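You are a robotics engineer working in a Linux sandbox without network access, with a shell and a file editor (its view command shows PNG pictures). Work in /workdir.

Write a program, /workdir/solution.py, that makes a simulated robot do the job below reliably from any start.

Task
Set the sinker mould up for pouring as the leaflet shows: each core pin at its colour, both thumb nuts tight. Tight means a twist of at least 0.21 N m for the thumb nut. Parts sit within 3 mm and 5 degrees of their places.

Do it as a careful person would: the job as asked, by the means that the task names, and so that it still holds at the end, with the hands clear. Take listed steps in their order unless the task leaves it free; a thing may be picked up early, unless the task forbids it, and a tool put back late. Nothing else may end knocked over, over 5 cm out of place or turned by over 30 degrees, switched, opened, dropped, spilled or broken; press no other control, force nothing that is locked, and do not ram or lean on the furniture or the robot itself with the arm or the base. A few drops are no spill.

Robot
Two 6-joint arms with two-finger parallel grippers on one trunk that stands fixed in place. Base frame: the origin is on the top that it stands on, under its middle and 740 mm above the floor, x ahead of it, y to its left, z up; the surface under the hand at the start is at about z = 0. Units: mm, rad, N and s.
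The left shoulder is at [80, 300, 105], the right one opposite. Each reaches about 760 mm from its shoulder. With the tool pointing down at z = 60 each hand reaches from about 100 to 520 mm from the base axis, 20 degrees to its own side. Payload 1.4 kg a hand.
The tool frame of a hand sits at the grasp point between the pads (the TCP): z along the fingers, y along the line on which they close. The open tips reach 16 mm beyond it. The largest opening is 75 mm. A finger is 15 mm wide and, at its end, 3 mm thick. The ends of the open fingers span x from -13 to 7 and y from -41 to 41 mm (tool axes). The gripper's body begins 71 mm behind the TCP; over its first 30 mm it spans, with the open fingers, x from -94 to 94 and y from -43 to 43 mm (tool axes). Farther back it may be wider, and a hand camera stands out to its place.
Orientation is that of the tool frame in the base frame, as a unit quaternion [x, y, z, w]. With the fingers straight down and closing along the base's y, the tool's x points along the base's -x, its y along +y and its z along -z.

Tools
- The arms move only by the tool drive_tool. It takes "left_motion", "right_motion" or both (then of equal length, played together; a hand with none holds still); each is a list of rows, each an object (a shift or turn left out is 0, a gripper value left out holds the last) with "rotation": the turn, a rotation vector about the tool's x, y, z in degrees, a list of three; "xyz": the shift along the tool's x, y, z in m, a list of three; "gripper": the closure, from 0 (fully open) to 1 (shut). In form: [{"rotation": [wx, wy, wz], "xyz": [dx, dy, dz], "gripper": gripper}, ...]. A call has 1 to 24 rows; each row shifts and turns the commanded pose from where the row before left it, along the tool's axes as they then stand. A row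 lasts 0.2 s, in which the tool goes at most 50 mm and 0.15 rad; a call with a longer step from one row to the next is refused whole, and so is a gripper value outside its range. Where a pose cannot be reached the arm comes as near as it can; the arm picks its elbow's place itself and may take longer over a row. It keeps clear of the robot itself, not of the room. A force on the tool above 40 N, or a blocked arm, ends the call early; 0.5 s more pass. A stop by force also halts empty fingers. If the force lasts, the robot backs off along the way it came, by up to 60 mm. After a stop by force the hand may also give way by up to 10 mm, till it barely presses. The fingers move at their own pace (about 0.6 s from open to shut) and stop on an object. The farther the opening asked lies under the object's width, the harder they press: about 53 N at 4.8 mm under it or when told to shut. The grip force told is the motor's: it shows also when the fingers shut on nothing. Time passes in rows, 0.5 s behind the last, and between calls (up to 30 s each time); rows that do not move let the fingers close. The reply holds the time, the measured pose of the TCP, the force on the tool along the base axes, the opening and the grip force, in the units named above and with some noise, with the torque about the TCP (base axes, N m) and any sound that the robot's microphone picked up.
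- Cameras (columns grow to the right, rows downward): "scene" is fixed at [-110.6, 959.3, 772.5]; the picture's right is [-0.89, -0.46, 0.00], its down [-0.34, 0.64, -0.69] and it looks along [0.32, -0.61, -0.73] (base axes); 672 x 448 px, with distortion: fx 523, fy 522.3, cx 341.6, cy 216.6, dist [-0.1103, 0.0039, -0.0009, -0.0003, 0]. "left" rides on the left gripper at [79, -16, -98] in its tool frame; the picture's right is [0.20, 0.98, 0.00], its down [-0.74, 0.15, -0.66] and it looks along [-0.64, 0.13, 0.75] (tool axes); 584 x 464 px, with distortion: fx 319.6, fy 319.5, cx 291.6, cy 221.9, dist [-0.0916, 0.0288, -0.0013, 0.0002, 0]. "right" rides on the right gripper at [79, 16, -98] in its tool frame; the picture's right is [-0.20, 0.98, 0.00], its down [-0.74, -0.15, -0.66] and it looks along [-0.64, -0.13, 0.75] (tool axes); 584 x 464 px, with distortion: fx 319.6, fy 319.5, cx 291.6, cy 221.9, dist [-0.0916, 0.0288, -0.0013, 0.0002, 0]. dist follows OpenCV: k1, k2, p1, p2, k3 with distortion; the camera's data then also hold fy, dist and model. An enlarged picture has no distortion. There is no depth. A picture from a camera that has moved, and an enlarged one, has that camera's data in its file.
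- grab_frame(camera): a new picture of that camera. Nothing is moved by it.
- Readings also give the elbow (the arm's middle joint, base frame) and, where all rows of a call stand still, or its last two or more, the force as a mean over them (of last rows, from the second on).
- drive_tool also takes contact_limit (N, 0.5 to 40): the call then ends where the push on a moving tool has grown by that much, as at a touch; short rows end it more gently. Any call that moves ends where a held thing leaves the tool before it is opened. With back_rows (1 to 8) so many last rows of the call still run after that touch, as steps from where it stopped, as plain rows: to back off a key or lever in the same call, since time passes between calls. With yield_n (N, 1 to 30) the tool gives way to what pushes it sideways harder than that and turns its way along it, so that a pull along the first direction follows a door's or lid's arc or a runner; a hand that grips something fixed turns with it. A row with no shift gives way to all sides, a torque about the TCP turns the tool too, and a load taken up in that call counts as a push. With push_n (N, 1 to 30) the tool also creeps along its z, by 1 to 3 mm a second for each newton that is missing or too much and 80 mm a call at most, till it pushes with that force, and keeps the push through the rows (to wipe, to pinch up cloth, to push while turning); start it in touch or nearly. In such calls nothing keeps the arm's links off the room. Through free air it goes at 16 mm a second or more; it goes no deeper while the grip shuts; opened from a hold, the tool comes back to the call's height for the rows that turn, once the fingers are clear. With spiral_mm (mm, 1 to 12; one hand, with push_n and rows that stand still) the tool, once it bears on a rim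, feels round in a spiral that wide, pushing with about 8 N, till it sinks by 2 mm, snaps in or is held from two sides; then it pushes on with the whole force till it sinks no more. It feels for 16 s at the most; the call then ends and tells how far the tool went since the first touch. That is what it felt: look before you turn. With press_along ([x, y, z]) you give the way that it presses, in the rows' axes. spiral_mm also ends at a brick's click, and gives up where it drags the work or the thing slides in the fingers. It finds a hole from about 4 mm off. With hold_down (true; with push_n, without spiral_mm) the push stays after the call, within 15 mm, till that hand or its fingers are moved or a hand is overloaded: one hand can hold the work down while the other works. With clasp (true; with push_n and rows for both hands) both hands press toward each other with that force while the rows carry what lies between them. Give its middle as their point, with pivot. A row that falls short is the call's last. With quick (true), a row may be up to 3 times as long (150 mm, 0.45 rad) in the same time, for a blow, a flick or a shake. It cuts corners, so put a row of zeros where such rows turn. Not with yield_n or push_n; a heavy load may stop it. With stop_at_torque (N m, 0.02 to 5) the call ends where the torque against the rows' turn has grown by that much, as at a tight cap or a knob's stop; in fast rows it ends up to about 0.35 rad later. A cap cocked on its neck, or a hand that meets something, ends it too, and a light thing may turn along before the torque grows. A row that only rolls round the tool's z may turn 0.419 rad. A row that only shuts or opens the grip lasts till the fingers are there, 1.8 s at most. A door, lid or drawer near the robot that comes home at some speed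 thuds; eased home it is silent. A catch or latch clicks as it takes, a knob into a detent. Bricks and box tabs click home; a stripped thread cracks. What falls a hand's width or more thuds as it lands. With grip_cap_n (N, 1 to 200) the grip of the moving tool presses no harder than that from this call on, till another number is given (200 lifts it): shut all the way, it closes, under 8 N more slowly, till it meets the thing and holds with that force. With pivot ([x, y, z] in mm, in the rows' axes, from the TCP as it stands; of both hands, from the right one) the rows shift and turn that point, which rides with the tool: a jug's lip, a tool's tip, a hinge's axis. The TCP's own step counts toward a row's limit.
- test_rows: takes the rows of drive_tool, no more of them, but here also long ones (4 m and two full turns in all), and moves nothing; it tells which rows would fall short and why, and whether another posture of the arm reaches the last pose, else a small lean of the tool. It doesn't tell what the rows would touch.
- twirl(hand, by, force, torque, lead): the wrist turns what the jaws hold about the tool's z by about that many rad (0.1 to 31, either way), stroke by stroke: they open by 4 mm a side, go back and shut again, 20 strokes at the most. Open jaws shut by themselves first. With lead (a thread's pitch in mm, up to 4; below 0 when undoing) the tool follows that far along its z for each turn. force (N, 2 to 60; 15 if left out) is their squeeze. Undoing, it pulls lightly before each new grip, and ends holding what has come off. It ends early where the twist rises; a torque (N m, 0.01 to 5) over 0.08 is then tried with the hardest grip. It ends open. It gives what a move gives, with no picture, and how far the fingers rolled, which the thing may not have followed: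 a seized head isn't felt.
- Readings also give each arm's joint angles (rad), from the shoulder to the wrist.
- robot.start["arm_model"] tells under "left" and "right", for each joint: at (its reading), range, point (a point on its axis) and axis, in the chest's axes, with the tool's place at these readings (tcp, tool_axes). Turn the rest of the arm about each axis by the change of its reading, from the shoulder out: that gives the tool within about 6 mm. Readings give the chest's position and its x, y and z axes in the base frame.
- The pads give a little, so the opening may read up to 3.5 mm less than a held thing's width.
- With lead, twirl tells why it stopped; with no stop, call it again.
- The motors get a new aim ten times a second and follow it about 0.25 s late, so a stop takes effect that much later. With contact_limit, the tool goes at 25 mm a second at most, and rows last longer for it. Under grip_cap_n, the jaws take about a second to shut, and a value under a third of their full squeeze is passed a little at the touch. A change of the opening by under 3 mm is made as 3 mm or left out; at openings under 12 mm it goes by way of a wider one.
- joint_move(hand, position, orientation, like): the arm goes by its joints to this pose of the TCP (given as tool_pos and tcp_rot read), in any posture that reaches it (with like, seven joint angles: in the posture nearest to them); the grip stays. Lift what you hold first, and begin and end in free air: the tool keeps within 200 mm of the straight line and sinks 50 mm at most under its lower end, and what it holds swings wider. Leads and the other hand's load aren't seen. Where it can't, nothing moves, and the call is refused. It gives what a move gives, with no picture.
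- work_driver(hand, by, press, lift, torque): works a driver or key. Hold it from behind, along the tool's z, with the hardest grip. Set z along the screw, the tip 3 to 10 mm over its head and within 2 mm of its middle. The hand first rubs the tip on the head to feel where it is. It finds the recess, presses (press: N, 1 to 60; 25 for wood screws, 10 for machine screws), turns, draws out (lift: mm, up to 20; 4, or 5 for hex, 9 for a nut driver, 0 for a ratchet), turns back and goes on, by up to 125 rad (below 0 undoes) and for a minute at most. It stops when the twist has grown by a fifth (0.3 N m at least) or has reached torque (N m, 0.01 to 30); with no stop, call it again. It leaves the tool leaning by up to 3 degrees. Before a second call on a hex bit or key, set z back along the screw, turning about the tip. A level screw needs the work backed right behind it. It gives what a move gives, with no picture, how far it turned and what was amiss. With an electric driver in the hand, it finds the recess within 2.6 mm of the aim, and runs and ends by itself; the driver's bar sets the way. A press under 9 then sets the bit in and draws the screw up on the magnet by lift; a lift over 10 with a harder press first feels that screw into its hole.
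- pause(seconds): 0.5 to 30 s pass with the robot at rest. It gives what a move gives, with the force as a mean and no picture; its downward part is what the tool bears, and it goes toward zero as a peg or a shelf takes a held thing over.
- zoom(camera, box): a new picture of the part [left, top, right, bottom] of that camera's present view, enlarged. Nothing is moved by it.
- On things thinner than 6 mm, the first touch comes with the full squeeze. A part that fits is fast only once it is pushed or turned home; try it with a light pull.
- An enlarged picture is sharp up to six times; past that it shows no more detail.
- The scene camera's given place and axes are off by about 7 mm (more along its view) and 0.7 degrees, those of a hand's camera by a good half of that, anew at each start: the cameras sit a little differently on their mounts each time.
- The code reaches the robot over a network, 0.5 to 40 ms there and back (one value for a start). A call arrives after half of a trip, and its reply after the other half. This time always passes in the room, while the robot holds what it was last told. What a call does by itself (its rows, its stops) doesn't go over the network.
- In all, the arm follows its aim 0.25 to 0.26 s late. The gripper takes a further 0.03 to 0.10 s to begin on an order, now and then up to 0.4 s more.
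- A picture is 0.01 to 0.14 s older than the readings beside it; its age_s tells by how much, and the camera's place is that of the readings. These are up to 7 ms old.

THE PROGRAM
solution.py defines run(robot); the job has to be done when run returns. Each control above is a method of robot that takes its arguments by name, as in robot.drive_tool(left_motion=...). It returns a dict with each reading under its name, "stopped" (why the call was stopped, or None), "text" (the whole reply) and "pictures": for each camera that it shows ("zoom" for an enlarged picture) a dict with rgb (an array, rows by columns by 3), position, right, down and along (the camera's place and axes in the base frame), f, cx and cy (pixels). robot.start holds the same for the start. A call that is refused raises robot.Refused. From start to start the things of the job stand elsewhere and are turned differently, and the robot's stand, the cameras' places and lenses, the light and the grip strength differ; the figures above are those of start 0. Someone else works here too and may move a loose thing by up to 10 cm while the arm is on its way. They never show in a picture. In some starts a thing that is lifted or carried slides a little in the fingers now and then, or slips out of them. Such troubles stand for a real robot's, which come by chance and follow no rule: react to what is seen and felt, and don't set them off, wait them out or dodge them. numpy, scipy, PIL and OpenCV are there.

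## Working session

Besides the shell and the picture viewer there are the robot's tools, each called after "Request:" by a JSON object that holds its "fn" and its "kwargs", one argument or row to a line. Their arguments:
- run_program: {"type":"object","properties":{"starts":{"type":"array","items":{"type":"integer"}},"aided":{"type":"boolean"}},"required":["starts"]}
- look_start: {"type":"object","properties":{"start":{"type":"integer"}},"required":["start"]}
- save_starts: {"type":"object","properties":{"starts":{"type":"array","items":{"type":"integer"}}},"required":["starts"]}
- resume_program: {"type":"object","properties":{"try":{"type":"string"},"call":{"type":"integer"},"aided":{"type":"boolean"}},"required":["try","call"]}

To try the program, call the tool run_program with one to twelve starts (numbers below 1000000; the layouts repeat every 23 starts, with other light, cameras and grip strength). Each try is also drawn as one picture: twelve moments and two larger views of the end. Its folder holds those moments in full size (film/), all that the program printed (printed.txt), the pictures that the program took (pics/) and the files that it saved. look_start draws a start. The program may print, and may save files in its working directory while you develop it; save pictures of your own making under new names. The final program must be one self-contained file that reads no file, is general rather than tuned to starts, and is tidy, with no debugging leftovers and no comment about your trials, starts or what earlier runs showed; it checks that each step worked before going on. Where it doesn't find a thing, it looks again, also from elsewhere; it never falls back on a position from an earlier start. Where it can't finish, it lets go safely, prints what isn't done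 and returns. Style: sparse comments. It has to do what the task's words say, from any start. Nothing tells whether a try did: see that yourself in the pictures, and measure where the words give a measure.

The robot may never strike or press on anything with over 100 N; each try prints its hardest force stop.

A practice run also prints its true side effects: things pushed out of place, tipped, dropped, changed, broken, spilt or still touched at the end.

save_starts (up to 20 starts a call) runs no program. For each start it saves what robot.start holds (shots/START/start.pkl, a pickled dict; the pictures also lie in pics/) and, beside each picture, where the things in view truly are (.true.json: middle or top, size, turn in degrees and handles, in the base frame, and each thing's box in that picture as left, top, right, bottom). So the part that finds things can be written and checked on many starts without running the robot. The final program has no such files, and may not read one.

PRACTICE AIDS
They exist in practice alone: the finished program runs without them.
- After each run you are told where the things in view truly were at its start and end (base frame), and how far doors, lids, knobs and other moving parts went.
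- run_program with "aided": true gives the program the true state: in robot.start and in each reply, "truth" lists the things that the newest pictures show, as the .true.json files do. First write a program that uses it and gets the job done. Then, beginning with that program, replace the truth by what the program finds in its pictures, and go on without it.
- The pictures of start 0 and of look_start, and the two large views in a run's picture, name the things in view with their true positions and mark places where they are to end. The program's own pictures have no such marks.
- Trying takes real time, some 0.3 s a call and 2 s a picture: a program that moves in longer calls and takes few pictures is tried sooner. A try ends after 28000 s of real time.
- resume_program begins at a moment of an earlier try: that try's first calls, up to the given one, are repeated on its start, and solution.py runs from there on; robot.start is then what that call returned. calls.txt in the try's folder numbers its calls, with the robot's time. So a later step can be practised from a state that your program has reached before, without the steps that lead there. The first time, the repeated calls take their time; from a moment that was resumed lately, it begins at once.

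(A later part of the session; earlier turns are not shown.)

```bash
cd /workdir; cat src/80_job.py
```

```text
# ---------------------------------------------------------------- the job

# Steps along and across the camera's view, which is least sure of depth.
TAPS = sorted(1.2 * np.array(list(product(range(3, -4, -1), (-1, 0, 1), [0]))), key=lambda p: norm(p * (1, 1.8, 1)))
SHAFT = np.array([(0, 0, 22), (0, 0, 70)])
NUT = KINDS['nut'].grasp
TIGHT, FIRM = 0.45, 0.34  # N m as read, of which the joints' friction takes up to 0.1


def in_groove(T, place, within=(0.75, 1.5, 2)):
    """Whether a pin at T, in the mould's frame, lies in its place."""
    off = apply(T, SHAFT) - apply(place, SHAFT)
    return np.all(abs(off) < within)


def excess(T, slot):
    """How far a part at T, in the mould's frame, stands over its place."""
    return Thing(slot.name, T).span[:, 2].max() - slot.span[:, 2].max()


def seated(T, slot):
    if slot.name in COLOURS:
        return in_groove(T, slot.T)
    return excess(T, slot) < {'dowel': 1.4, 'top': 1.8, 'spacer': 3, 'nut': 2.2}[slot.name]


def nearest(arm, arc):
    return np.argmin([abs(q[5] - arm.q[5]) for q in arc])


def leaflet(colours):
    """The places of each step's parts, in the mould's frame."""
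    return {'dowels': [Thing('dowel', shift(*hole, 27)) for hole in HOLES],
            'core pins': [Thing(colour, lying((0, 1, 0), (x, -45, PARTING))) for colour, x in zip(colours, GROOVES)],
            'top half': [Thing('top', shift(0, 0, 34))],
            'spacers': [Thing('spacer', shift(*stud, 47)) for stud in STUDS],
            'thumb nuts': [Thing('nut', shift(*stud, 59.5)) for stud in STUDS]}


class Job(Carrier):
    def __init__(self, robot):
        super().__init__(robot)
        self.steps = leaflet(COLOURS)

    def survey(self):
        for arm in self.arms:
            self.rest(arm)
        self.find_mould()
        self.calibrate(min(self.arms, key=lambda arm: norm(arm.foot[:3, 3] - apply(self.mould.T, (-60, 0, 0)))))
        self.search(self.work_area(), PARTS + BOARDS, 6)
        self.world.surveyed = True
        self.steps = leaflet(self.read_marks())

    def read_marks(self):
        """The colours of the marks, in the order of the grooves."""
        spots = [apply(self.mould.T, frame(x - 6, x + 6, -71, -68, 8.4, 2)[:, :3]) for x in GROOVES]
        arm, votes = self.ready[0], np.zeros((3, 3))
        for _ in range(6):
            view = self.hide_things(self.eyes.close(arm.name, np.vstack(spots), 40), self.world.named(*COLOURS))
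            for i, points in enumerate(spots):
                if view.sees(points).mean() > 0.4:
                    votes[i] += [has_tint(view.shade(points), colour) for colour in COLOURS]
            *_, second, best = sorted((votes[range(3), order].sum(), order) for order in permutations(range(3)))
            if best[0] > second[0] and (votes[range(3), best[1]] > 0).sum() > 1:
                return [COLOURS[i] for i in best[1]]
            self.rest(self.other(arm))
            self.go_to_best(arm, lambda finder: finder.sees(np.vstack(spots)).all()
                            * unit(finder.eye - spots[1][0]) @ self.mould.T[:3, :3] @ (0, -0.4, 1))
        raise Trouble('the colour marks cannot be read')

    def mould_here(self, arm):
        """The mould's pose by this arm's readings in its present posture."""
        if arm.load:
            arm.load.T = arm.tool() @ arm.hold
        view = self.eyes.wide(arm.name)
        seen = self.see_mould(view, 0.3)
        if seen and seen.score > 0.7 and not arm.load and not self.shut:
            self.sight(view, seen)
            return arm.camera() @ inv(view.T) @ seen.T
        return seen.T if seen else self.mould.T

    def line_up(self, arm, place, height):
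        """Brings the load to that height over its place; gives the tool's pose at the place."""
        self.see_load(arm)
        for turn in range(3):
            tool = self.mould_here(arm) @ place @ inv(arm.hold)
            miss = apply(arm.tool(), toe(arm)) - apply(tool, toe(arm)) - height * UP
            if turn and norm(miss * (1, 1, 0.3)) < 0.6:
                break
            arm.settle(shift(0, 0, height) @ tool, toe(arm), 0.6)
        return tool

    def pass_catch(self, arm, tool, height):
        """Lowers the load past that height; taps round the place where it catches."""
        for i, tap in enumerate(TAPS):
            aside = shift(*rz(heading(arm.camera()[:3, 2])) @ tap)
            goal = shift(0, 0, height - 5.5) @ aside @ tool
            if i:
                arm.glide(shift(0, 0, 9) @ goal, toe(arm), 0.1)
                arm.settle(shift(0, 0, 9) @ goal, toe(arm), 0.6)
            miss = arm.glide(goal, toe(arm), 0.08)[2]
            if arm.load.name == 'dowel':
                passed = arm.press(goal, toe(arm), 9 + i / 3)[2] < miss - 0.5
            else:
                passed = miss < 2
            if passed:
                return aside @ tool
        raise Trouble(f'the {arm.load.name} does not go in')

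    def press_in(self, arm, slot, tool):
        """Presses a dowel into its hole, and sees that it has not just slid in the fingers."""
        for force in (15, 22):
            arm.press(tool, toe(arm), force)
        arm.relax()
        T = self.see_placed(arm, arm.load, slot)
        arm.hold = inv(arm.tool()) @ arm.load.T
        if excess(T, slot) > 6:
            raise Trouble('the dowel does not go in')

    def bed_pin(self, arm, tool, place):
        for _ in range(6):
            arm.glide(tool, toe(arm), 0.05, 0.015, press=1.5)
            self.see_load(arm)
            if in_groove(inv(self.mould_here(arm)) @ arm.load.T, place):
                return
            tool = self.line_up(arm, place, 4)

    def insert(self, arm, slot, place):
        name, catches = slot.name, slot.kind.catches
        tool = self.line_up(arm, place, catches[0] + 3)
        if name in COLOURS:
            self.bed_pin(arm, tool, place)
            return
        for height in catches:
            tool = self.pass_catch(arm, tool, height)
        if name == 'nut':
            self.start_thread(arm, tool @ arm.hold)
        elif name == 'dowel':
            self.press_in(arm, slot, tool)
        elif not any(arm.press(tool, toe(arm), force)[2] < 3 for force in (5, 9)):
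            raise Trouble(f'the {name} does not go down')

    def arc(self, arm, T, hold):
        """The longest run of postures that turn a nut at T clockwise."""
        room = self.room(arm, [t for t in self.world.named('nut', 'spacer') if norm(t.at - T[:3, 3]) < 40], 1)
        runs = [[]]
        for spin in np.arange(0, -11, -0.12):
            q = arm.joints(T @ pose(rz(spin)) @ inv(hold))
            if q is not None and abs(q[5]) < 1.9 and room.at(q, 48) > 10:
                runs[-1].append(q)
            else:
                runs.append([])
        arc = max(runs, key=len)
        if len(arc) < 4:
            raise Trouble('there is no room to turn the nut')
        return arc

    def turn_to(self, arm, arc, index, pace):
        here = nearest(arm, arc)
        arm.follow([arc[i] for i in np.linspace(here, index, abs(here - index) + 1).round().astype(int)], pace)

    def start_thread(self, arm, T):
        self.turn_to(arm, self.arc(arm, shift(0, 0, 10) @ T, arm.hold), 0, 0.6)
        arm.grip(0, grip_cap_n=12)
        arm.follow(self.arc(arm, shift(0, 0, 7) @ T, arm.hold), 0.6, press=3)

    def set_in(self, arm, slot):
        """Inserts the load and lets it go. What has caught or fallen there is left for a look."""
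        try:
            goal = self.hover(arm, self.mould.T @ slot.T, slot.kind.catches[0] + 12)
            with self.attempt(goal @ inv(arm.hold)):
                self.insert(arm, slot, inv(self.mould.T) @ goal)
        except Trouble:
            arm.regain()
            off = between(self.mould.T @ slot.T, arm.tool() @ arm.hold)
            depth = slot.kind.catches[0] - off[2]
            caught = depth > {'dowel': 10, 'nut': 4}.get(slot.name, np.inf)
            if norm(off[:2]) > 10 or depth < -8 or holding(arm) and not caught:
                raise
        self.let_go(arm, 9)

    def see_placed(self, arm, thing, slot):
        """Looks at a part that should be at its place; gives its pose in the mould's frame."""
        mould = self.mould_here(arm)
        if slot.name in COLOURS:
            expected, doubt, turns = mould @ slot.T, spread(3, 0.6, 0.02, 0.05), (-0.06, -0.03, 0, 0.03, 0.06)
        else:
            expected, doubt, turns = mould @ shift(0, 0, 2) @ slot.T, spread(0.4, 5, 0.005, 0.005), (0,)
        view = self.view_of(arm.name, Thing(slot.name, expected), 14)
        seen = locate(view, slot.name, expected, doubt, 7, turns, dowel_head if slot.name == 'dowel' else None)
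        T = inv(mould) @ seen.T
        least = 0.62 if slot.name == 'dowel' else 0.48
        if seen.score < least or norm((T[:3, 3] - slot.at)[:2]) > 2.5 or excess(T, slot) < -2.5:
            raise Trouble(f'the {slot.name} is not at its place')
        thing.T = seen.T
        return T

    def look_over(self, arm, slots):
        """Goes to another posture from which the hand sees these places well."""
        points = apply(self.mould.T, np.vstack([slot.span for slot in slots]))
        self.go_to_best(arm, lambda finder: finder.sees(points).all() * finder.scale(points).min()
                        * finder.sees(apply(self.mould.T, MOULD_SPAN)).mean())

    def push_home(self, arm, thing, force):
        """Presses on a dowel's head with the shut fingertips."""
        end = (1, 0, TIP)
        head = shift(*apply(thing.T, (0, 0, 14)))
        _, tool = best_tool(self.room(arm, [thing], 1), 'dowel', head, Grasp(0, end, play=0))
        if tool is None:
            raise Trouble('there is no way to press on the dowel')
        self.go(arm, above(arm, tool, 30), 0, 1)
        arm.settle(shift(0, 0, 4) @ tool, end, 0.7)
        arm.glide(shift(0, 0, -2) @ tool, end, 0.05, 0.01)
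        arm.press(shift(0, 0, -2) @ tool, end, force)
        self.rise(arm, 35)
        arm.grip(thing.kind.grasp.opening)

    def stroke(self, arm, arc):
        """Turns a nut along the arc with a grip that can slip; tells whether it ran freely."""
        self.turn_to(arm, arc, 0, 0.9)
        arm.grip(0, grip_cap_n=16)
        ran = False
        with suppress(Trouble):
            arm.follow(arc, 0.7, press=1.5, stop_at_torque=0.12)
            arm.relax()
            ran = True
        arm.grip(NUT.opening)
        if arm.drift > 300:
            arm.regain()
        return ran

    def wring(self, arm, arc):
        """Twists a nut with the full grip; gives the twist that it has borne."""
        index = max(0, len(arc) // 2 - 3)
        self.turn_to(arm, arc, index, 0.9)
        arm.settle(arm.tool(arc[index]), NUT.pinch, 1.)
        arm.grip(0, grip_cap_n=10)
        arm.grip(0, grip_cap_n=200)
        arm.relax()
        start, twists, room = arm.tool(), [0.] * 4, min(0.7, abs(arc[-1][5] - arc[index][5]) - 0.1)
        while np.mean(twists[-4:]) < TIGHT and len(twists) < 60 and between(start, arm.tool())[5] > -room:
            arm.wring(apply(start, NUT.pinch), np.clip(TIGHT + 0.07 - arm.twist, -0.1, 0.25))
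            twists.append(arm.twist)
        arm.relax()
        arm.grip(NUT.opening)
        return np.mean(twists[-4:])

    def tighten(self, arm, thing, slot):
        """Runs a nut down its stud stroke by stroke, and twists it tight."""
        arc = self.arc(arm, shift(*thing.at[:2], slot.at[2]), NUT.hold)
        self.go(arm, above(arm, arm.tool(arc[nearest(arm, arc)]), 35), NUT.opening, 1)
        heights = [excess(self.see_placed(arm, thing, slot), slot)]
        arc = self.arc(arm, shift(*thing.at[:2], slot.at[2]), NUT.hold)
        arm.glide(arm.tool(arc[nearest(arm, arc)]), NUT.pinch)
        low, twists = heights[0] < 1.2, [0.]
        for _ in range(200 // len(arc) * 4):
            if low:
                twists.append(self.wring(arm, arc))
                if twists[-1] >= TIGHT or min(twists[-2:]) >= FIRM:
                    self.rise(arm, 45)
                    return
            ran = self.stroke(arm, arc)
            heights.append(excess(self.see_placed(arm, thing, slot), slot))
            low = heights[-1] < 2.2 and (not ran or heights[-2] - heights[-1] < 0.25)
        raise Trouble('the nut does not come tight')

    def finish(self, arm, thing, slot):
        """Sees that a part sits in its place; sends a dowel or a nut home."""
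        there = False
        for force in (28, 34, 38, 44, 44):
            try:
                T, there = self.see_placed(arm, thing, slot), True
                if slot.name == 'nut':
                    self.tighten(arm, thing, slot)
                elif slot.name == 'dowel' and not seated(T, slot):
                    self.push_home(arm, thing, force)
                else:
                    return seated(T, slot)
                if seated(self.see_placed(arm, thing, slot), slot):
                    return True
            except Trouble:
                self.free_hands()
            self.look_over(arm, [slot])
        if there:
            raise Impasse(f'a {slot.name} does not go home')
        self.lose(thing)
        raise Trouble(f'the {slot.name} is not at its place')

    def check_pins(self):
        """Sees that no core pin has been pushed out of its groove."""
        def stays(slot):
            with suppress(Trouble):
                return in_groove(self.see_placed(arm, copy(slot), slot), slot.T, (1.5, 2.4, 3.5))

        arm, slots = self.ready[0], self.steps['core pins']
        self.rest(self.other(arm))
        for _ in range(3):
            self.look_over(arm, slots)
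            slots = [slot for slot in slots if not stays(slot)]
            if not slots:
                return
        for slot in slots:
            for thing in (slot, *self.world.named(slot.name)):
                thing.placed = False
        raise Trouble('a core pin has left its groove')

    def confirm(self, arm, thing, slot):
        if not self.finish(arm, thing, slot):
            if slot.name == 'top':
                self.put_aside(self.fetch([slot])[0])
            raise Trouble(f'the {slot.name} does not sit right')
        thing.T, thing.placed, slot.placed = self.mould.T @ slot.T, True, True

    def install(self, slots):
        """Puts a part in one of these places."""
        if slots[0].name == 'top':
            self.check_pins()
        arm, slot = self.fetch(slots)
        thing = arm.load
        self.set_in(arm, slot)
        self.confirm(arm, thing, slot)

    def undone(self):
        return [step for step, slots in self.steps.items() if not all(slot.placed for slot in slots)]

    def assemble(self):
        mishaps = []
        while undone := self.undone():
            try:
                self.install([slot for slot in self.steps[undone[0]] if not slot.placed])
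            except Trouble as trouble:
                mishaps.append((undone[0], str(trouble)))
                if mishaps.count(mishaps[-1]) > 5 or len(mishaps) > 30:
                    raise
                self.free_hands()
                if any(arm.load for arm in self.arms):
                    raise

    def work(self):
        try:
            self.survey()
            self.assemble()
            print('The mould is set up.')
        except (Trouble, Impasse) as reason:
            print(f'Not done: {", ".join(self.undone())} ({reason}).')
            self.free_hands()
        for arm in self.arms:
            self.rest(arm)


def run(robot):
    Job(robot).work()
```

```bash
cd /workdir; cat src/30_arms.py src/60_plan.py
```

```text
# ---------------------------------------------------------------- arms

PLAY = np.radians([0.15, 0.35, 0.35, 0.25, 0.2, 0.2])  # by how much friction lets a joint trail
STIFFNESS = np.array([80e3, 80e3, 80e3, 10e3, 10e3, 10e3])


def twists(axes, origins, point):
    return np.hstack([np.cross(axes, point - origins), axes]).T


def freedoms(T, point):
    """How a point shifts and turns as the frame that carries it is nudged."""
    R = T[:3, :3]
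    return np.hstack([np.vstack([R, 0 * R]), twists(R.T, T[:3, 3], point)])


def rows_between(A, B):
    d = between(A, B)
    return max(norm(d[:3]) / 49, norm(d[3:]) / 0.147)


def densified(path, step):
    legs = [np.linspace(a, b, int(abs(b - a).max() / step) + 2)[1:] for a, b in zip(path, path[1:])]
    return np.vstack([path[0], *legs])


class Arm:
    """An arm, with the errors of its joint readings, of its foot and of its camera's mount."""

    def __init__(self, robot, name):
        self.robot, self.name, self.side = robot, name, SIDES[name]
        self.foot = shift(60, 300 * self.side, 0)
        self.error = np.zeros(18)
        self.home = np.delete(robot.start[f'{name}_joint angles'], 2)
        self.refit()
        self.read(robot.start)
        told = inv(self.nominal(self.q)) @ camera_pose(robot.start['pictures'][name])
        self.mount = pose(told[:3, :3], (78.56, -16.3 * self.side, -97.8))
        self.aim, self.sag = self.q, np.zeros(6)
        self.drift = np.inf  # rows since the commanded pose was last set outright
        self.load = self.hold = self.grasp = self.origin = None

    def refit(self):
        """Places the foot, taking the readings of the TCP's position to be right in the home posture."""
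        told, true = (links(self.side, self.home + error)[-1][:3, 3] for error in (0, self.error[:6]))
        self.base = self.foot @ nudge(self.error[6:12]) @ shift(*told - true)

    def nominal(self, q):
        return self.foot @ links(self.side, q)[-1]

    def frames(self, q):
        return self.base @ np.array(links(self.side, q + self.error[:6]))

    def tool(self, q=None):
        return self.frames(self.q if q is None else q)[-1]

    def guarded(self, q):
        shoulder, upper_arm = self.foot @ links(self.side, q)[:2]
        return np.vstack(list(map(carry, (np.eye(4), self.foot, shoulder, upper_arm), GUARDED)))

    def camera(self, q=None):
        return self.tool(q) @ self.mount @ nudge(self.error[12:])

    def jacobian(self, q, point):
        F = self.frames(q)[:6]
        signs = np.array([-self.side, 1, 1, 1, -self.side, -self.side])[:, None]
        return twists(signs * F[range(6), :3, (2, 1, 1, 1, 0, 2)], F[:, :3, 3], point)

    def joints(self, T):
        q = solve_joints(self.side, inv(self.base) @ T)
        if q is not None:
            q = q - self.error[:6]
            if np.all(q > JOINT_LOW + 0.035) and np.all(q < JOINT_HIGH - 0.035):
                return q
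        return None

    def read(self, reply):
        """Takes the readings; the tool's pose refines the coarser joint angles."""
        def get(key):
            return np.array(reply[f'{self.name}_{key}'], float)
        q = np.delete(get('joint angles'), 2)
        told = pose(Rotation.from_quat(get('tcp_rot')).as_matrix(), get('tool_pos'))
        J = self.jacobian(q, self.tool(q)[:3, 3])
        weighted = J.T * np.repeat([1e-4, 1], 3)
        self.q = q + np.linalg.solve(weighted @ J + np.eye(6), weighted @ between(self.nominal(q), told))
        self.width, self.twist = float(get('gripper_width')), get('ft_torque')[2]

    def call(self, control, **options):
        """Runs a control that may leave the commanded pose anywhere near the measured one."""
        try:
            reply = getattr(self.robot, control)(**options)
        except self.robot.Refused as refusal:
            raise Trouble(str(refusal)) from refusal
        self.read(reply)
        self.aim, self.drift = self.q, np.inf
        if reply['stopped']:
            raise Trouble(reply['stopped'])

    def lead(self, q, press=0.):
        """How far the aim has to lie from q to bear the load and press down with that force."""
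        T = self.tool(q) @ self.hold if self.load else self.tool(q)
        lift = (self.load.kind.weight if self.load else 0) - press
        return self.sag + lift * self.jacobian(q, T[:3, 3])[2] / STIFFNESS

    def jump(self, q):
        """Goes by the joints, which sets the commanded pose outright."""
        self.sag = np.zeros(6)
        aim = np.clip(q + self.lead(q), JOINT_LOW + 0.01, JOINT_HIGH - 0.01)
        T = self.nominal(aim)
        self.call('joint_move', hand=self.name, position=T[:3, 3].tolist(), like=np.insert(aim, 2, 0).tolist(),
                  orientation=Rotation.from_matrix(T[:3, :3]).as_quat().tolist())
        self.aim, self.drift = aim, 0

    def regain(self):
        """Takes the arm up again where a stop has left it."""
        self.call('pause', seconds=1.)
        self.jump(self.q)

    def drive(self, aims, width=None, **options):
        aims = np.clip(aims, JOINT_LOW, JOINT_HIGH)
        poses = [self.nominal(self.aim)]
        for a, b in zip([self.aim, *aims], aims):
            n = int(rows_between(poses[-1], self.nominal(b)) * 1.05) + 1
            poses += [self.nominal(q) for q in np.linspace(a, b, n + 1)[1:]]
        rows = [{'xyz': (S[:3, 3] / 1000).tolist(), 'rotation': np.degrees(rotvec(S[:3, :3])).tolist()}
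                for S in (inv(A) @ B for A, B in zip(poses, poses[1:]))]
        if width is not None:
            rows[0]['gripper'] = float(np.clip(1 - width / OPEN, 0, 1))
        drift = self.drift + len(rows)
        for i in range(0, len(rows), 24):
            motion = {self.name + '_motion': rows[i:i + 24]}
            with suppress(self.robot.Refused):
                if len(rows) > 3 and 'would meet' in self.robot.test_rows(**motion)['text']:
                    raise Trouble('the arm would meet the robot')
            self.call('drive_tool', **motion, **options)
        self.aim, self.drift = aims[-1], drift

    def grip(self, width, **options):
        self.drive([self.aim] * 2, width, **options)

    def eased(self, path, pace, press=0.):
        """Aims that ease along a path of joint angles, each joint led by its friction."""
        dense = densified([self.q, *path], 0.03)
        tools = [self.nominal(q) for q in dense]
        way = np.cumsum([0] + [rows_between(A, B) + 1e-6 for A, B in zip(tools, tools[1:])])
        n = int(way[-1] / pace) + 3
        steps = np.minimum(np.minimum(np.arange(n), np.arange(n)[::-1]) + 1, 3)
        marks = np.cumsum([0, *steps]) / steps.sum() * way[-1]
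        stations = np.column_stack([np.interp(marks, way, angles) for angles in dense.T])
        aims, ahead = [], np.zeros(6)
        for last, q in zip(stations, stations[1:]):
            ahead = np.clip(ahead + 2 * (q - last), -PLAY, PLAY)
            aims.append(q + ahead + self.lead(q, press))
        return aims

    def rocked(self, q, point, size, press=0.):
        """Aims that rock the hand about a point, less and less, to shake the joints' friction off."""
        J = self.jacobian(q, apply(self.tool(q), point))
        axis = size * self.frames(q)[0][:3, :3] @ (0.8, 1, 0.3)
        swing = np.clip(np.linalg.lstsq(J, np.r_[0, 0, 0, axis], rcond=None)[0], -2 * size, 2 * size)
        return [q + self.lead(q, press) + swing * (-1) ** i * share
                for i, share in enumerate(np.r_[np.linspace(1, 0.1, 11), 0])]

    def follow(self, path, pace, width=None, press=0., **options):
        aims = self.eased(path, pace, press)
        self.drive(aims + aims[-1:] * 2, width, **options)

    def line_to(self, T):
        start = self.tool()
        d = between(start, T)
        path = [self.joints(moved(start, d * s)) for s in np.linspace(0, 1, int(norm(d[:3]) / 12) + 2)[1:]]
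        if path[-1] is None:
            raise Trouble('out of reach')
        return [q for q in path if q is not None]

    def glide(self, T, point, pace=0.2, rock=0.025, press=0.):
        """Goes straight to T; gives by how much that point of the hand misses its place."""
        path = self.line_to(T)
        self.drive(self.eased(path, pace) + self.rocked(path[-1], point, rock, press))
        return apply(self.tool(), point) - apply(T, point)

    def press(self, T, point, force):
        """Presses straight down towards T with that force and eases off; gives the miss."""
        q = self.line_to(T)[-1]
        ramp = [q + self.lead(q, share * force) for share in np.linspace(0, 1, 6)]
        self.drive(ramp + self.rocked(q, point, 0.015, force) + ramp[::-1])
        return apply(self.tool(), point) - apply(T, point)

    def wring(self, point, torque):
        """Adds a clockwise torque (N m) about the upright through that point."""
        self.drive([self.aim - 1000 * torque * self.jacobian(self.q, point)[5] / STIFFNESS] * 3)

    def relax(self):
        self.drive([self.q + self.sag] * 2)

    def settle(self, T, point, within):
        """Glides to T in free air, and learns how far the joints rest from their aim."""
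        for _ in range(3):
            miss = self.glide(T, point)
            self.sag = np.clip(self.sag + 0.75 * (self.joints(T) - self.q), -0.03, 0.03)
            if norm(miss * (1, 1, 0.5)) < within:
                break
        return miss


# ---------------------------------------------------------------- calibration

ARM_DOUBT = np.r_[np.radians([1.5, 0.8, 0.8, 2, 2, 2]), np.repeat([3, 0.009, 4, 0.006], 3)]
DOUBT = np.r_[ARM_DOUBT, ARM_DOUBT, np.repeat([10, 0.012], 3), 1e3, 1e3, 10]
BACKLASH = 0.0015


class Rig:
    """Fits the errors of arms and cameras, and the mould's place, to all sightings of the mould."""

    def __init__(self, robot):
        self.arms = {name: Arm(robot, name) for name in SIDES}
        self.scene = camera_pose(robot.start['pictures']['scene'])
        self.errors = np.zeros(len(DOUBT))
        self.share = {'left': slice(0, 18), 'right': slice(18, 36), 'scene': slice(36, 42)}
        for name, arm in self.arms.items():
            arm.error = self.errors[self.share[name]]
        self.cov = np.diag(DOUBT ** 2)
        self.sightings, self.first = [], None

    def camera(self, name, q):
        return self.arms[name].camera(q) if name in SIDES else self.scene @ nudge(self.errors[36:42])

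    @property
    def mould(self):
        x, y, turn = self.errors[42:]
        return moved(self.first, np.array([x, y, 0, 0, 0, turn]))

    def influence(self, name, q, point):
        """How the errors displace a thing seen at that point, and the noise on top of that."""
        H = np.zeros((6, len(DOUBT)))
        lens = freedoms(self.camera(name, q), point)
        noise = spread(0.15, 0.15, 0.001, 0.001)
        if name in SIDES:
            arm = self.arms[name]
            J = arm.jacobian(q, point)
            lens = np.hstack([J, freedoms(arm.foot, point), lens])
            lens[:3, :6] -= arm.jacobian(arm.home, arm.tool(arm.home)[:3, 3])[:3]
            noise = noise + J @ J.T * BACKLASH ** 2
        H[:, self.share[name]] = lens
        if self.first is not None:
            H[:, 42:] = -freedoms(shift(*self.mould[:3, 3]), point)[:, (0, 1, 5)]
        return H, noise

    def count(self, name):
        return sum(sighting[0] == name for sighting in self.sightings)

    def doubt(self, name, q, point):
        H, noise = self.influence(name, q, point)
        return H @ self.cov @ H.T + noise

    def sight(self, view, seen):
        if self.first is None:
            self.first = pose(rz(heading(seen.T[:, 0])), seen.at * (1, 1, 0))
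        self.sightings.append((view.camera, view.q, inv(view.T) @ seen.T, 2 * seen.cov))
        for turn in range(3):
            information, pull = np.diag(DOUBT ** -2), self.errors / DOUBT ** 2
            for name, q, relative, cov in self.sightings:
                T = self.camera(name, q) @ relative
                H, noise = self.influence(name, q, T[:3, 3])
                miss, weight = between(self.mould, T), np.linalg.inv(cov + noise)
                if turn:
                    weight /= 1 + miss @ weight @ miss / 30
                information += H.T @ weight @ H
                pull += H.T @ weight @ miss
            self.cov = np.linalg.inv(information)
            self.errors -= self.cov @ pull
            for arm in self.arms.values():
                arm.refit()


# ---------------------------------------------------------------- choosing a grasp

SPINS = np.arange(24) * np.pi / 12


@dataclass
class Plan:
    cost: float = np.inf
    room: Room = None
    grasp: Grasp = None
    pick: np.ndarray = None  # the tool's pose at the thing
    stop: np.ndarray = None  # where the thing is put down on its way, if it has to be


def end_grasp(tilt):
    """A slanted grasp on a lying dowel's end, by the low corner of the fingertips."""
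    down = ry(tilt - np.sign(tilt) * np.pi / 2)[:, 2]
    corner = (-4 if tilt > 0 else 7, 0, TIP)
    return replace(KINDS['dowel'].grasp, pinch=tuple(corner - 3.8 * down), tilt=tilt, aside=True,
                   toll=3 * (tilt < -0.8))


def grasps(name, cramped):
    """The ways in which a kind of part can be held."""
    plain = KINDS[name].grasp
    ways = [replace(plain, tilt=plain.tilt + tilt) for tilt in np.radians([0, -10, 10, -20, 20, -30, 30])]
    if name == 'top':
        ways += [replace(way, turn=np.pi) for way in ways]
    elif name == 'dowel':
        ways += [replace(plain, tilt=tilt, along=0, pinch=(0, 0, TIP - 3)) for tilt in np.radians([70, 90, 110])]
        ways += [replace(plain, tilt=tilt) for tilt in np.radians([-40, 40, 48]) if cramped]
        ways += map(end_grasp, np.radians([55, 58, -45, -50]))
    elif name in COLOURS:
        ways += [replace(way, tilt=-way.tilt) for way in ways]
        if cramped:
            ways += ([replace(way, along=along, toll=1) for way in ways for along in (-10, 10)]
                     + [replace(way, along=along, width=3, pinch=(0, 0, TIP - 3), aside=True)
                        for way in ways for along in (30, 50, 68)])
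    return ways + [replace(way, play=max(8, 13 - way.width), toll=way.toll + 2) for way in ways if cramped]


def alike(name, T):
    """The poses in which a thing looks as it does in T."""
    if name == 'top':
        return [T]
    ends = [T, T @ pose(rx(np.pi))] if name == 'dowel' and abs(T[2, 2]) < 0.5 else [T]
    return [end @ pose(rz(spin)) for end in ends for spin in SPINS]


def above(arm, T, lift):
    """Joint angles for the pose T lifted: leaning where the wrist must, and backing off the arm's foot."""
    out = (T[:3, 3] - arm.base[:3, 3]) * (1, 1, 0)
    way = T[:3, 2] / T[2, 2] if norm(out) < 115 and out @ T[:3, 2] < 0 else UP
    for share in (1, 0.5, 0):
        q = arm.joints(shift(*lift * share * way) @ T)
        if q is not None:
            return raised(arm, q, T[2, 3] + lift)
    raise Trouble('out of reach')


def strain(arm, tool):
    lean = angle(tool[:3, 2], -UP)
    q = arm.joints(tool) if lean < 1.1 and abs(tool[2, 1]) < 0.55 else None
    if q is None:
        return np.inf
    tight = np.maximum(0, 0.2 - np.minimum(q - JOINT_LOW, JOINT_HIGH - q)) @ (9, 9, 9, 3, 9, 9)
    wrist = apply(inv(arm.foot) @ tool, np.negative(HAND))
    return (5 * lean ** 2 + 2 * lean + tight + 4 * max(0, 1.1 - q[2]) + max(0, 150 - norm(wrist[:2])) / 40
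            + 0.1 * abs(q[5]) + 0.1 * abs(q[5] - arm.q[5]))


def crowding(room, tool, grasp):
    cost, wide = 0., grasp.opening
    for lift, width, least, liked in ((0, wide, 0.2, 2), (0, grasp.width, -0.5, 1), (1, wide + 7, -9, 3),
                                      (10, wide, 2, 12), (45, wide, 4, 20)):
        gap = room.at(above(room.arm, tool, lift), width)
        if gap < least:
            return np.inf
        cost += 2 * min(1, max(0, 1 - gap / liked))
    return cost


def best_tool(room, name, T, grasp, limit=np.inf, hold=None):
    """The cost and the pose of the best way to have the tool at a thing in T."""
    def repeats(tool):
        return sum(norm(between(tool, bad) * np.repeat([1, 60], 3)) < 25 for bad in room.world.shunned)

    tools = alike(name, T) @ inv(grasp.hold if hold is None else hold)
    rated = [(strain(room.arm, tool), tool) for tool in tools if tool[2, 2] < -0.4]
    best = None
    for cost, tool in sorted(rated, key=lambda r: r[0]):
        if cost >= limit:
            break
        cost += crowding(room, tool, grasp) + 3 * repeats(tool)
        if cost < limit:
            limit, best = cost, tool
    return (np.inf, None) if best is None else (limit, best)


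class Planner:
    """Chooses arm and grasp for taking a thing to its goal, by way of the table where it must."""

    def __init__(self, scout, thing, goal, slack):
        self.thing = thing
        self.halfway = (thing.at + goal[:3, 3]) / 2
        self.ways = []
        for arm in scout.arms:
            room = scout.room(arm, [thing], slack)
            self.ways += [(room, grasp, grasp.toll + 2 * (arm not in scout.ready), self.at_goal(room, goal, grasp))
                          for grasp in grasps(thing.name, slack > 0)]
        self.ways.sort(key=lambda way: way[2] + way[3])

    def at_goal(self, room, goal, grasp):
        name, hold = self.thing.name, grasp.hold
        if grasp.aside:
            return 12.
        if name == 'nut' and grasp.tilt:
            return np.inf
        entry = shift(0, 0, self.thing.kind.catches[0] + 8) @ goal
        return (best_tool(room, name, goal, replace(grasp, play=8))[0]
                + min(strain(room.arm, T @ inv(hold)) for T in alike(name, entry)) / 2)

    def take(self, room, T, grasp, limit=np.inf):
        if grasp.aside and abs(T[2, 2]) > 0.8:
            return np.inf, None
        return best_tool(room, self.thing.name, T, grasp, limit)

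    def direct(self, T, limit=np.inf):
        best = Plan(limit)
        for room, grasp, toll, onward in self.ways:
            if toll + onward < best.cost:
                cost, tool = self.take(room, T, grasp, best.cost - toll - onward)
                if tool is not None:
                    best = Plan(cost + toll + onward, room, grasp, tool)
        return best

    def by_stop(self, limit):
        best, picks = Plan(limit), []
        for room, grasp, toll, _ in self.ways:
            cost, tool = self.take(room, self.thing.T, grasp, limit - toll - 6)
            if tool is not None and not grasp.aside:
                picks.append(Plan(cost + toll + 6, room, grasp, tool))
        picks = sorted(picks, key=lambda plan: plan.cost)[:6]
        tried = 0
        for stop in free_places(picks[0].room, self.thing, self.thing.upright, self.halfway) if picks else ():
            onward = self.direct(stop, best.cost - picks[0].cost)
            for plan in picks if onward.room else ():
                cost = plan.cost + onward.cost + norm(stop[:3, 3] - self.halfway) / 150
                cost += self.take(plan.room, stop, plan.grasp, best.cost - cost)[0]
                if cost < best.cost:
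                    best = replace(plan, cost=cost, stop=stop)
            tried += best.cost < np.inf
            if tried > 150:
                break
        return best


def free_places(room, thing, upright, near):
    """Poses on bare table where a thing can be put down, the nearest first."""
    world, kind = room.world, thing.kind
    roomy = ((ndimage.distance_transform_edt(world.bare & (world.height == 0), CELL) > 25)
             & (ndimage.distance_transform_edt(world.height < 100, CELL) > 60))
    for foot in world.named('foot'):
        roomy &= norm(GRID - foot.at) > 160
    spots = GRID[::3, ::3][roomy[::3, ::3]]
    balls = balls_of(kind)
    for spot in spots[np.argsort(norm(spots - near))][:200]:
        if upright:
            places = [pose(rz(a), spot + UP * kind.rest) for a in SPINS[::2 if thing.name == 'top' else 24]]
        else:
            places = [lying(rz(a)[:, 0], spot + UP * kind.grasp.width / 2) for a in SPINS[::2]]
        yield from (T for T in places if room.around(carry(T, balls)) > 15)
```

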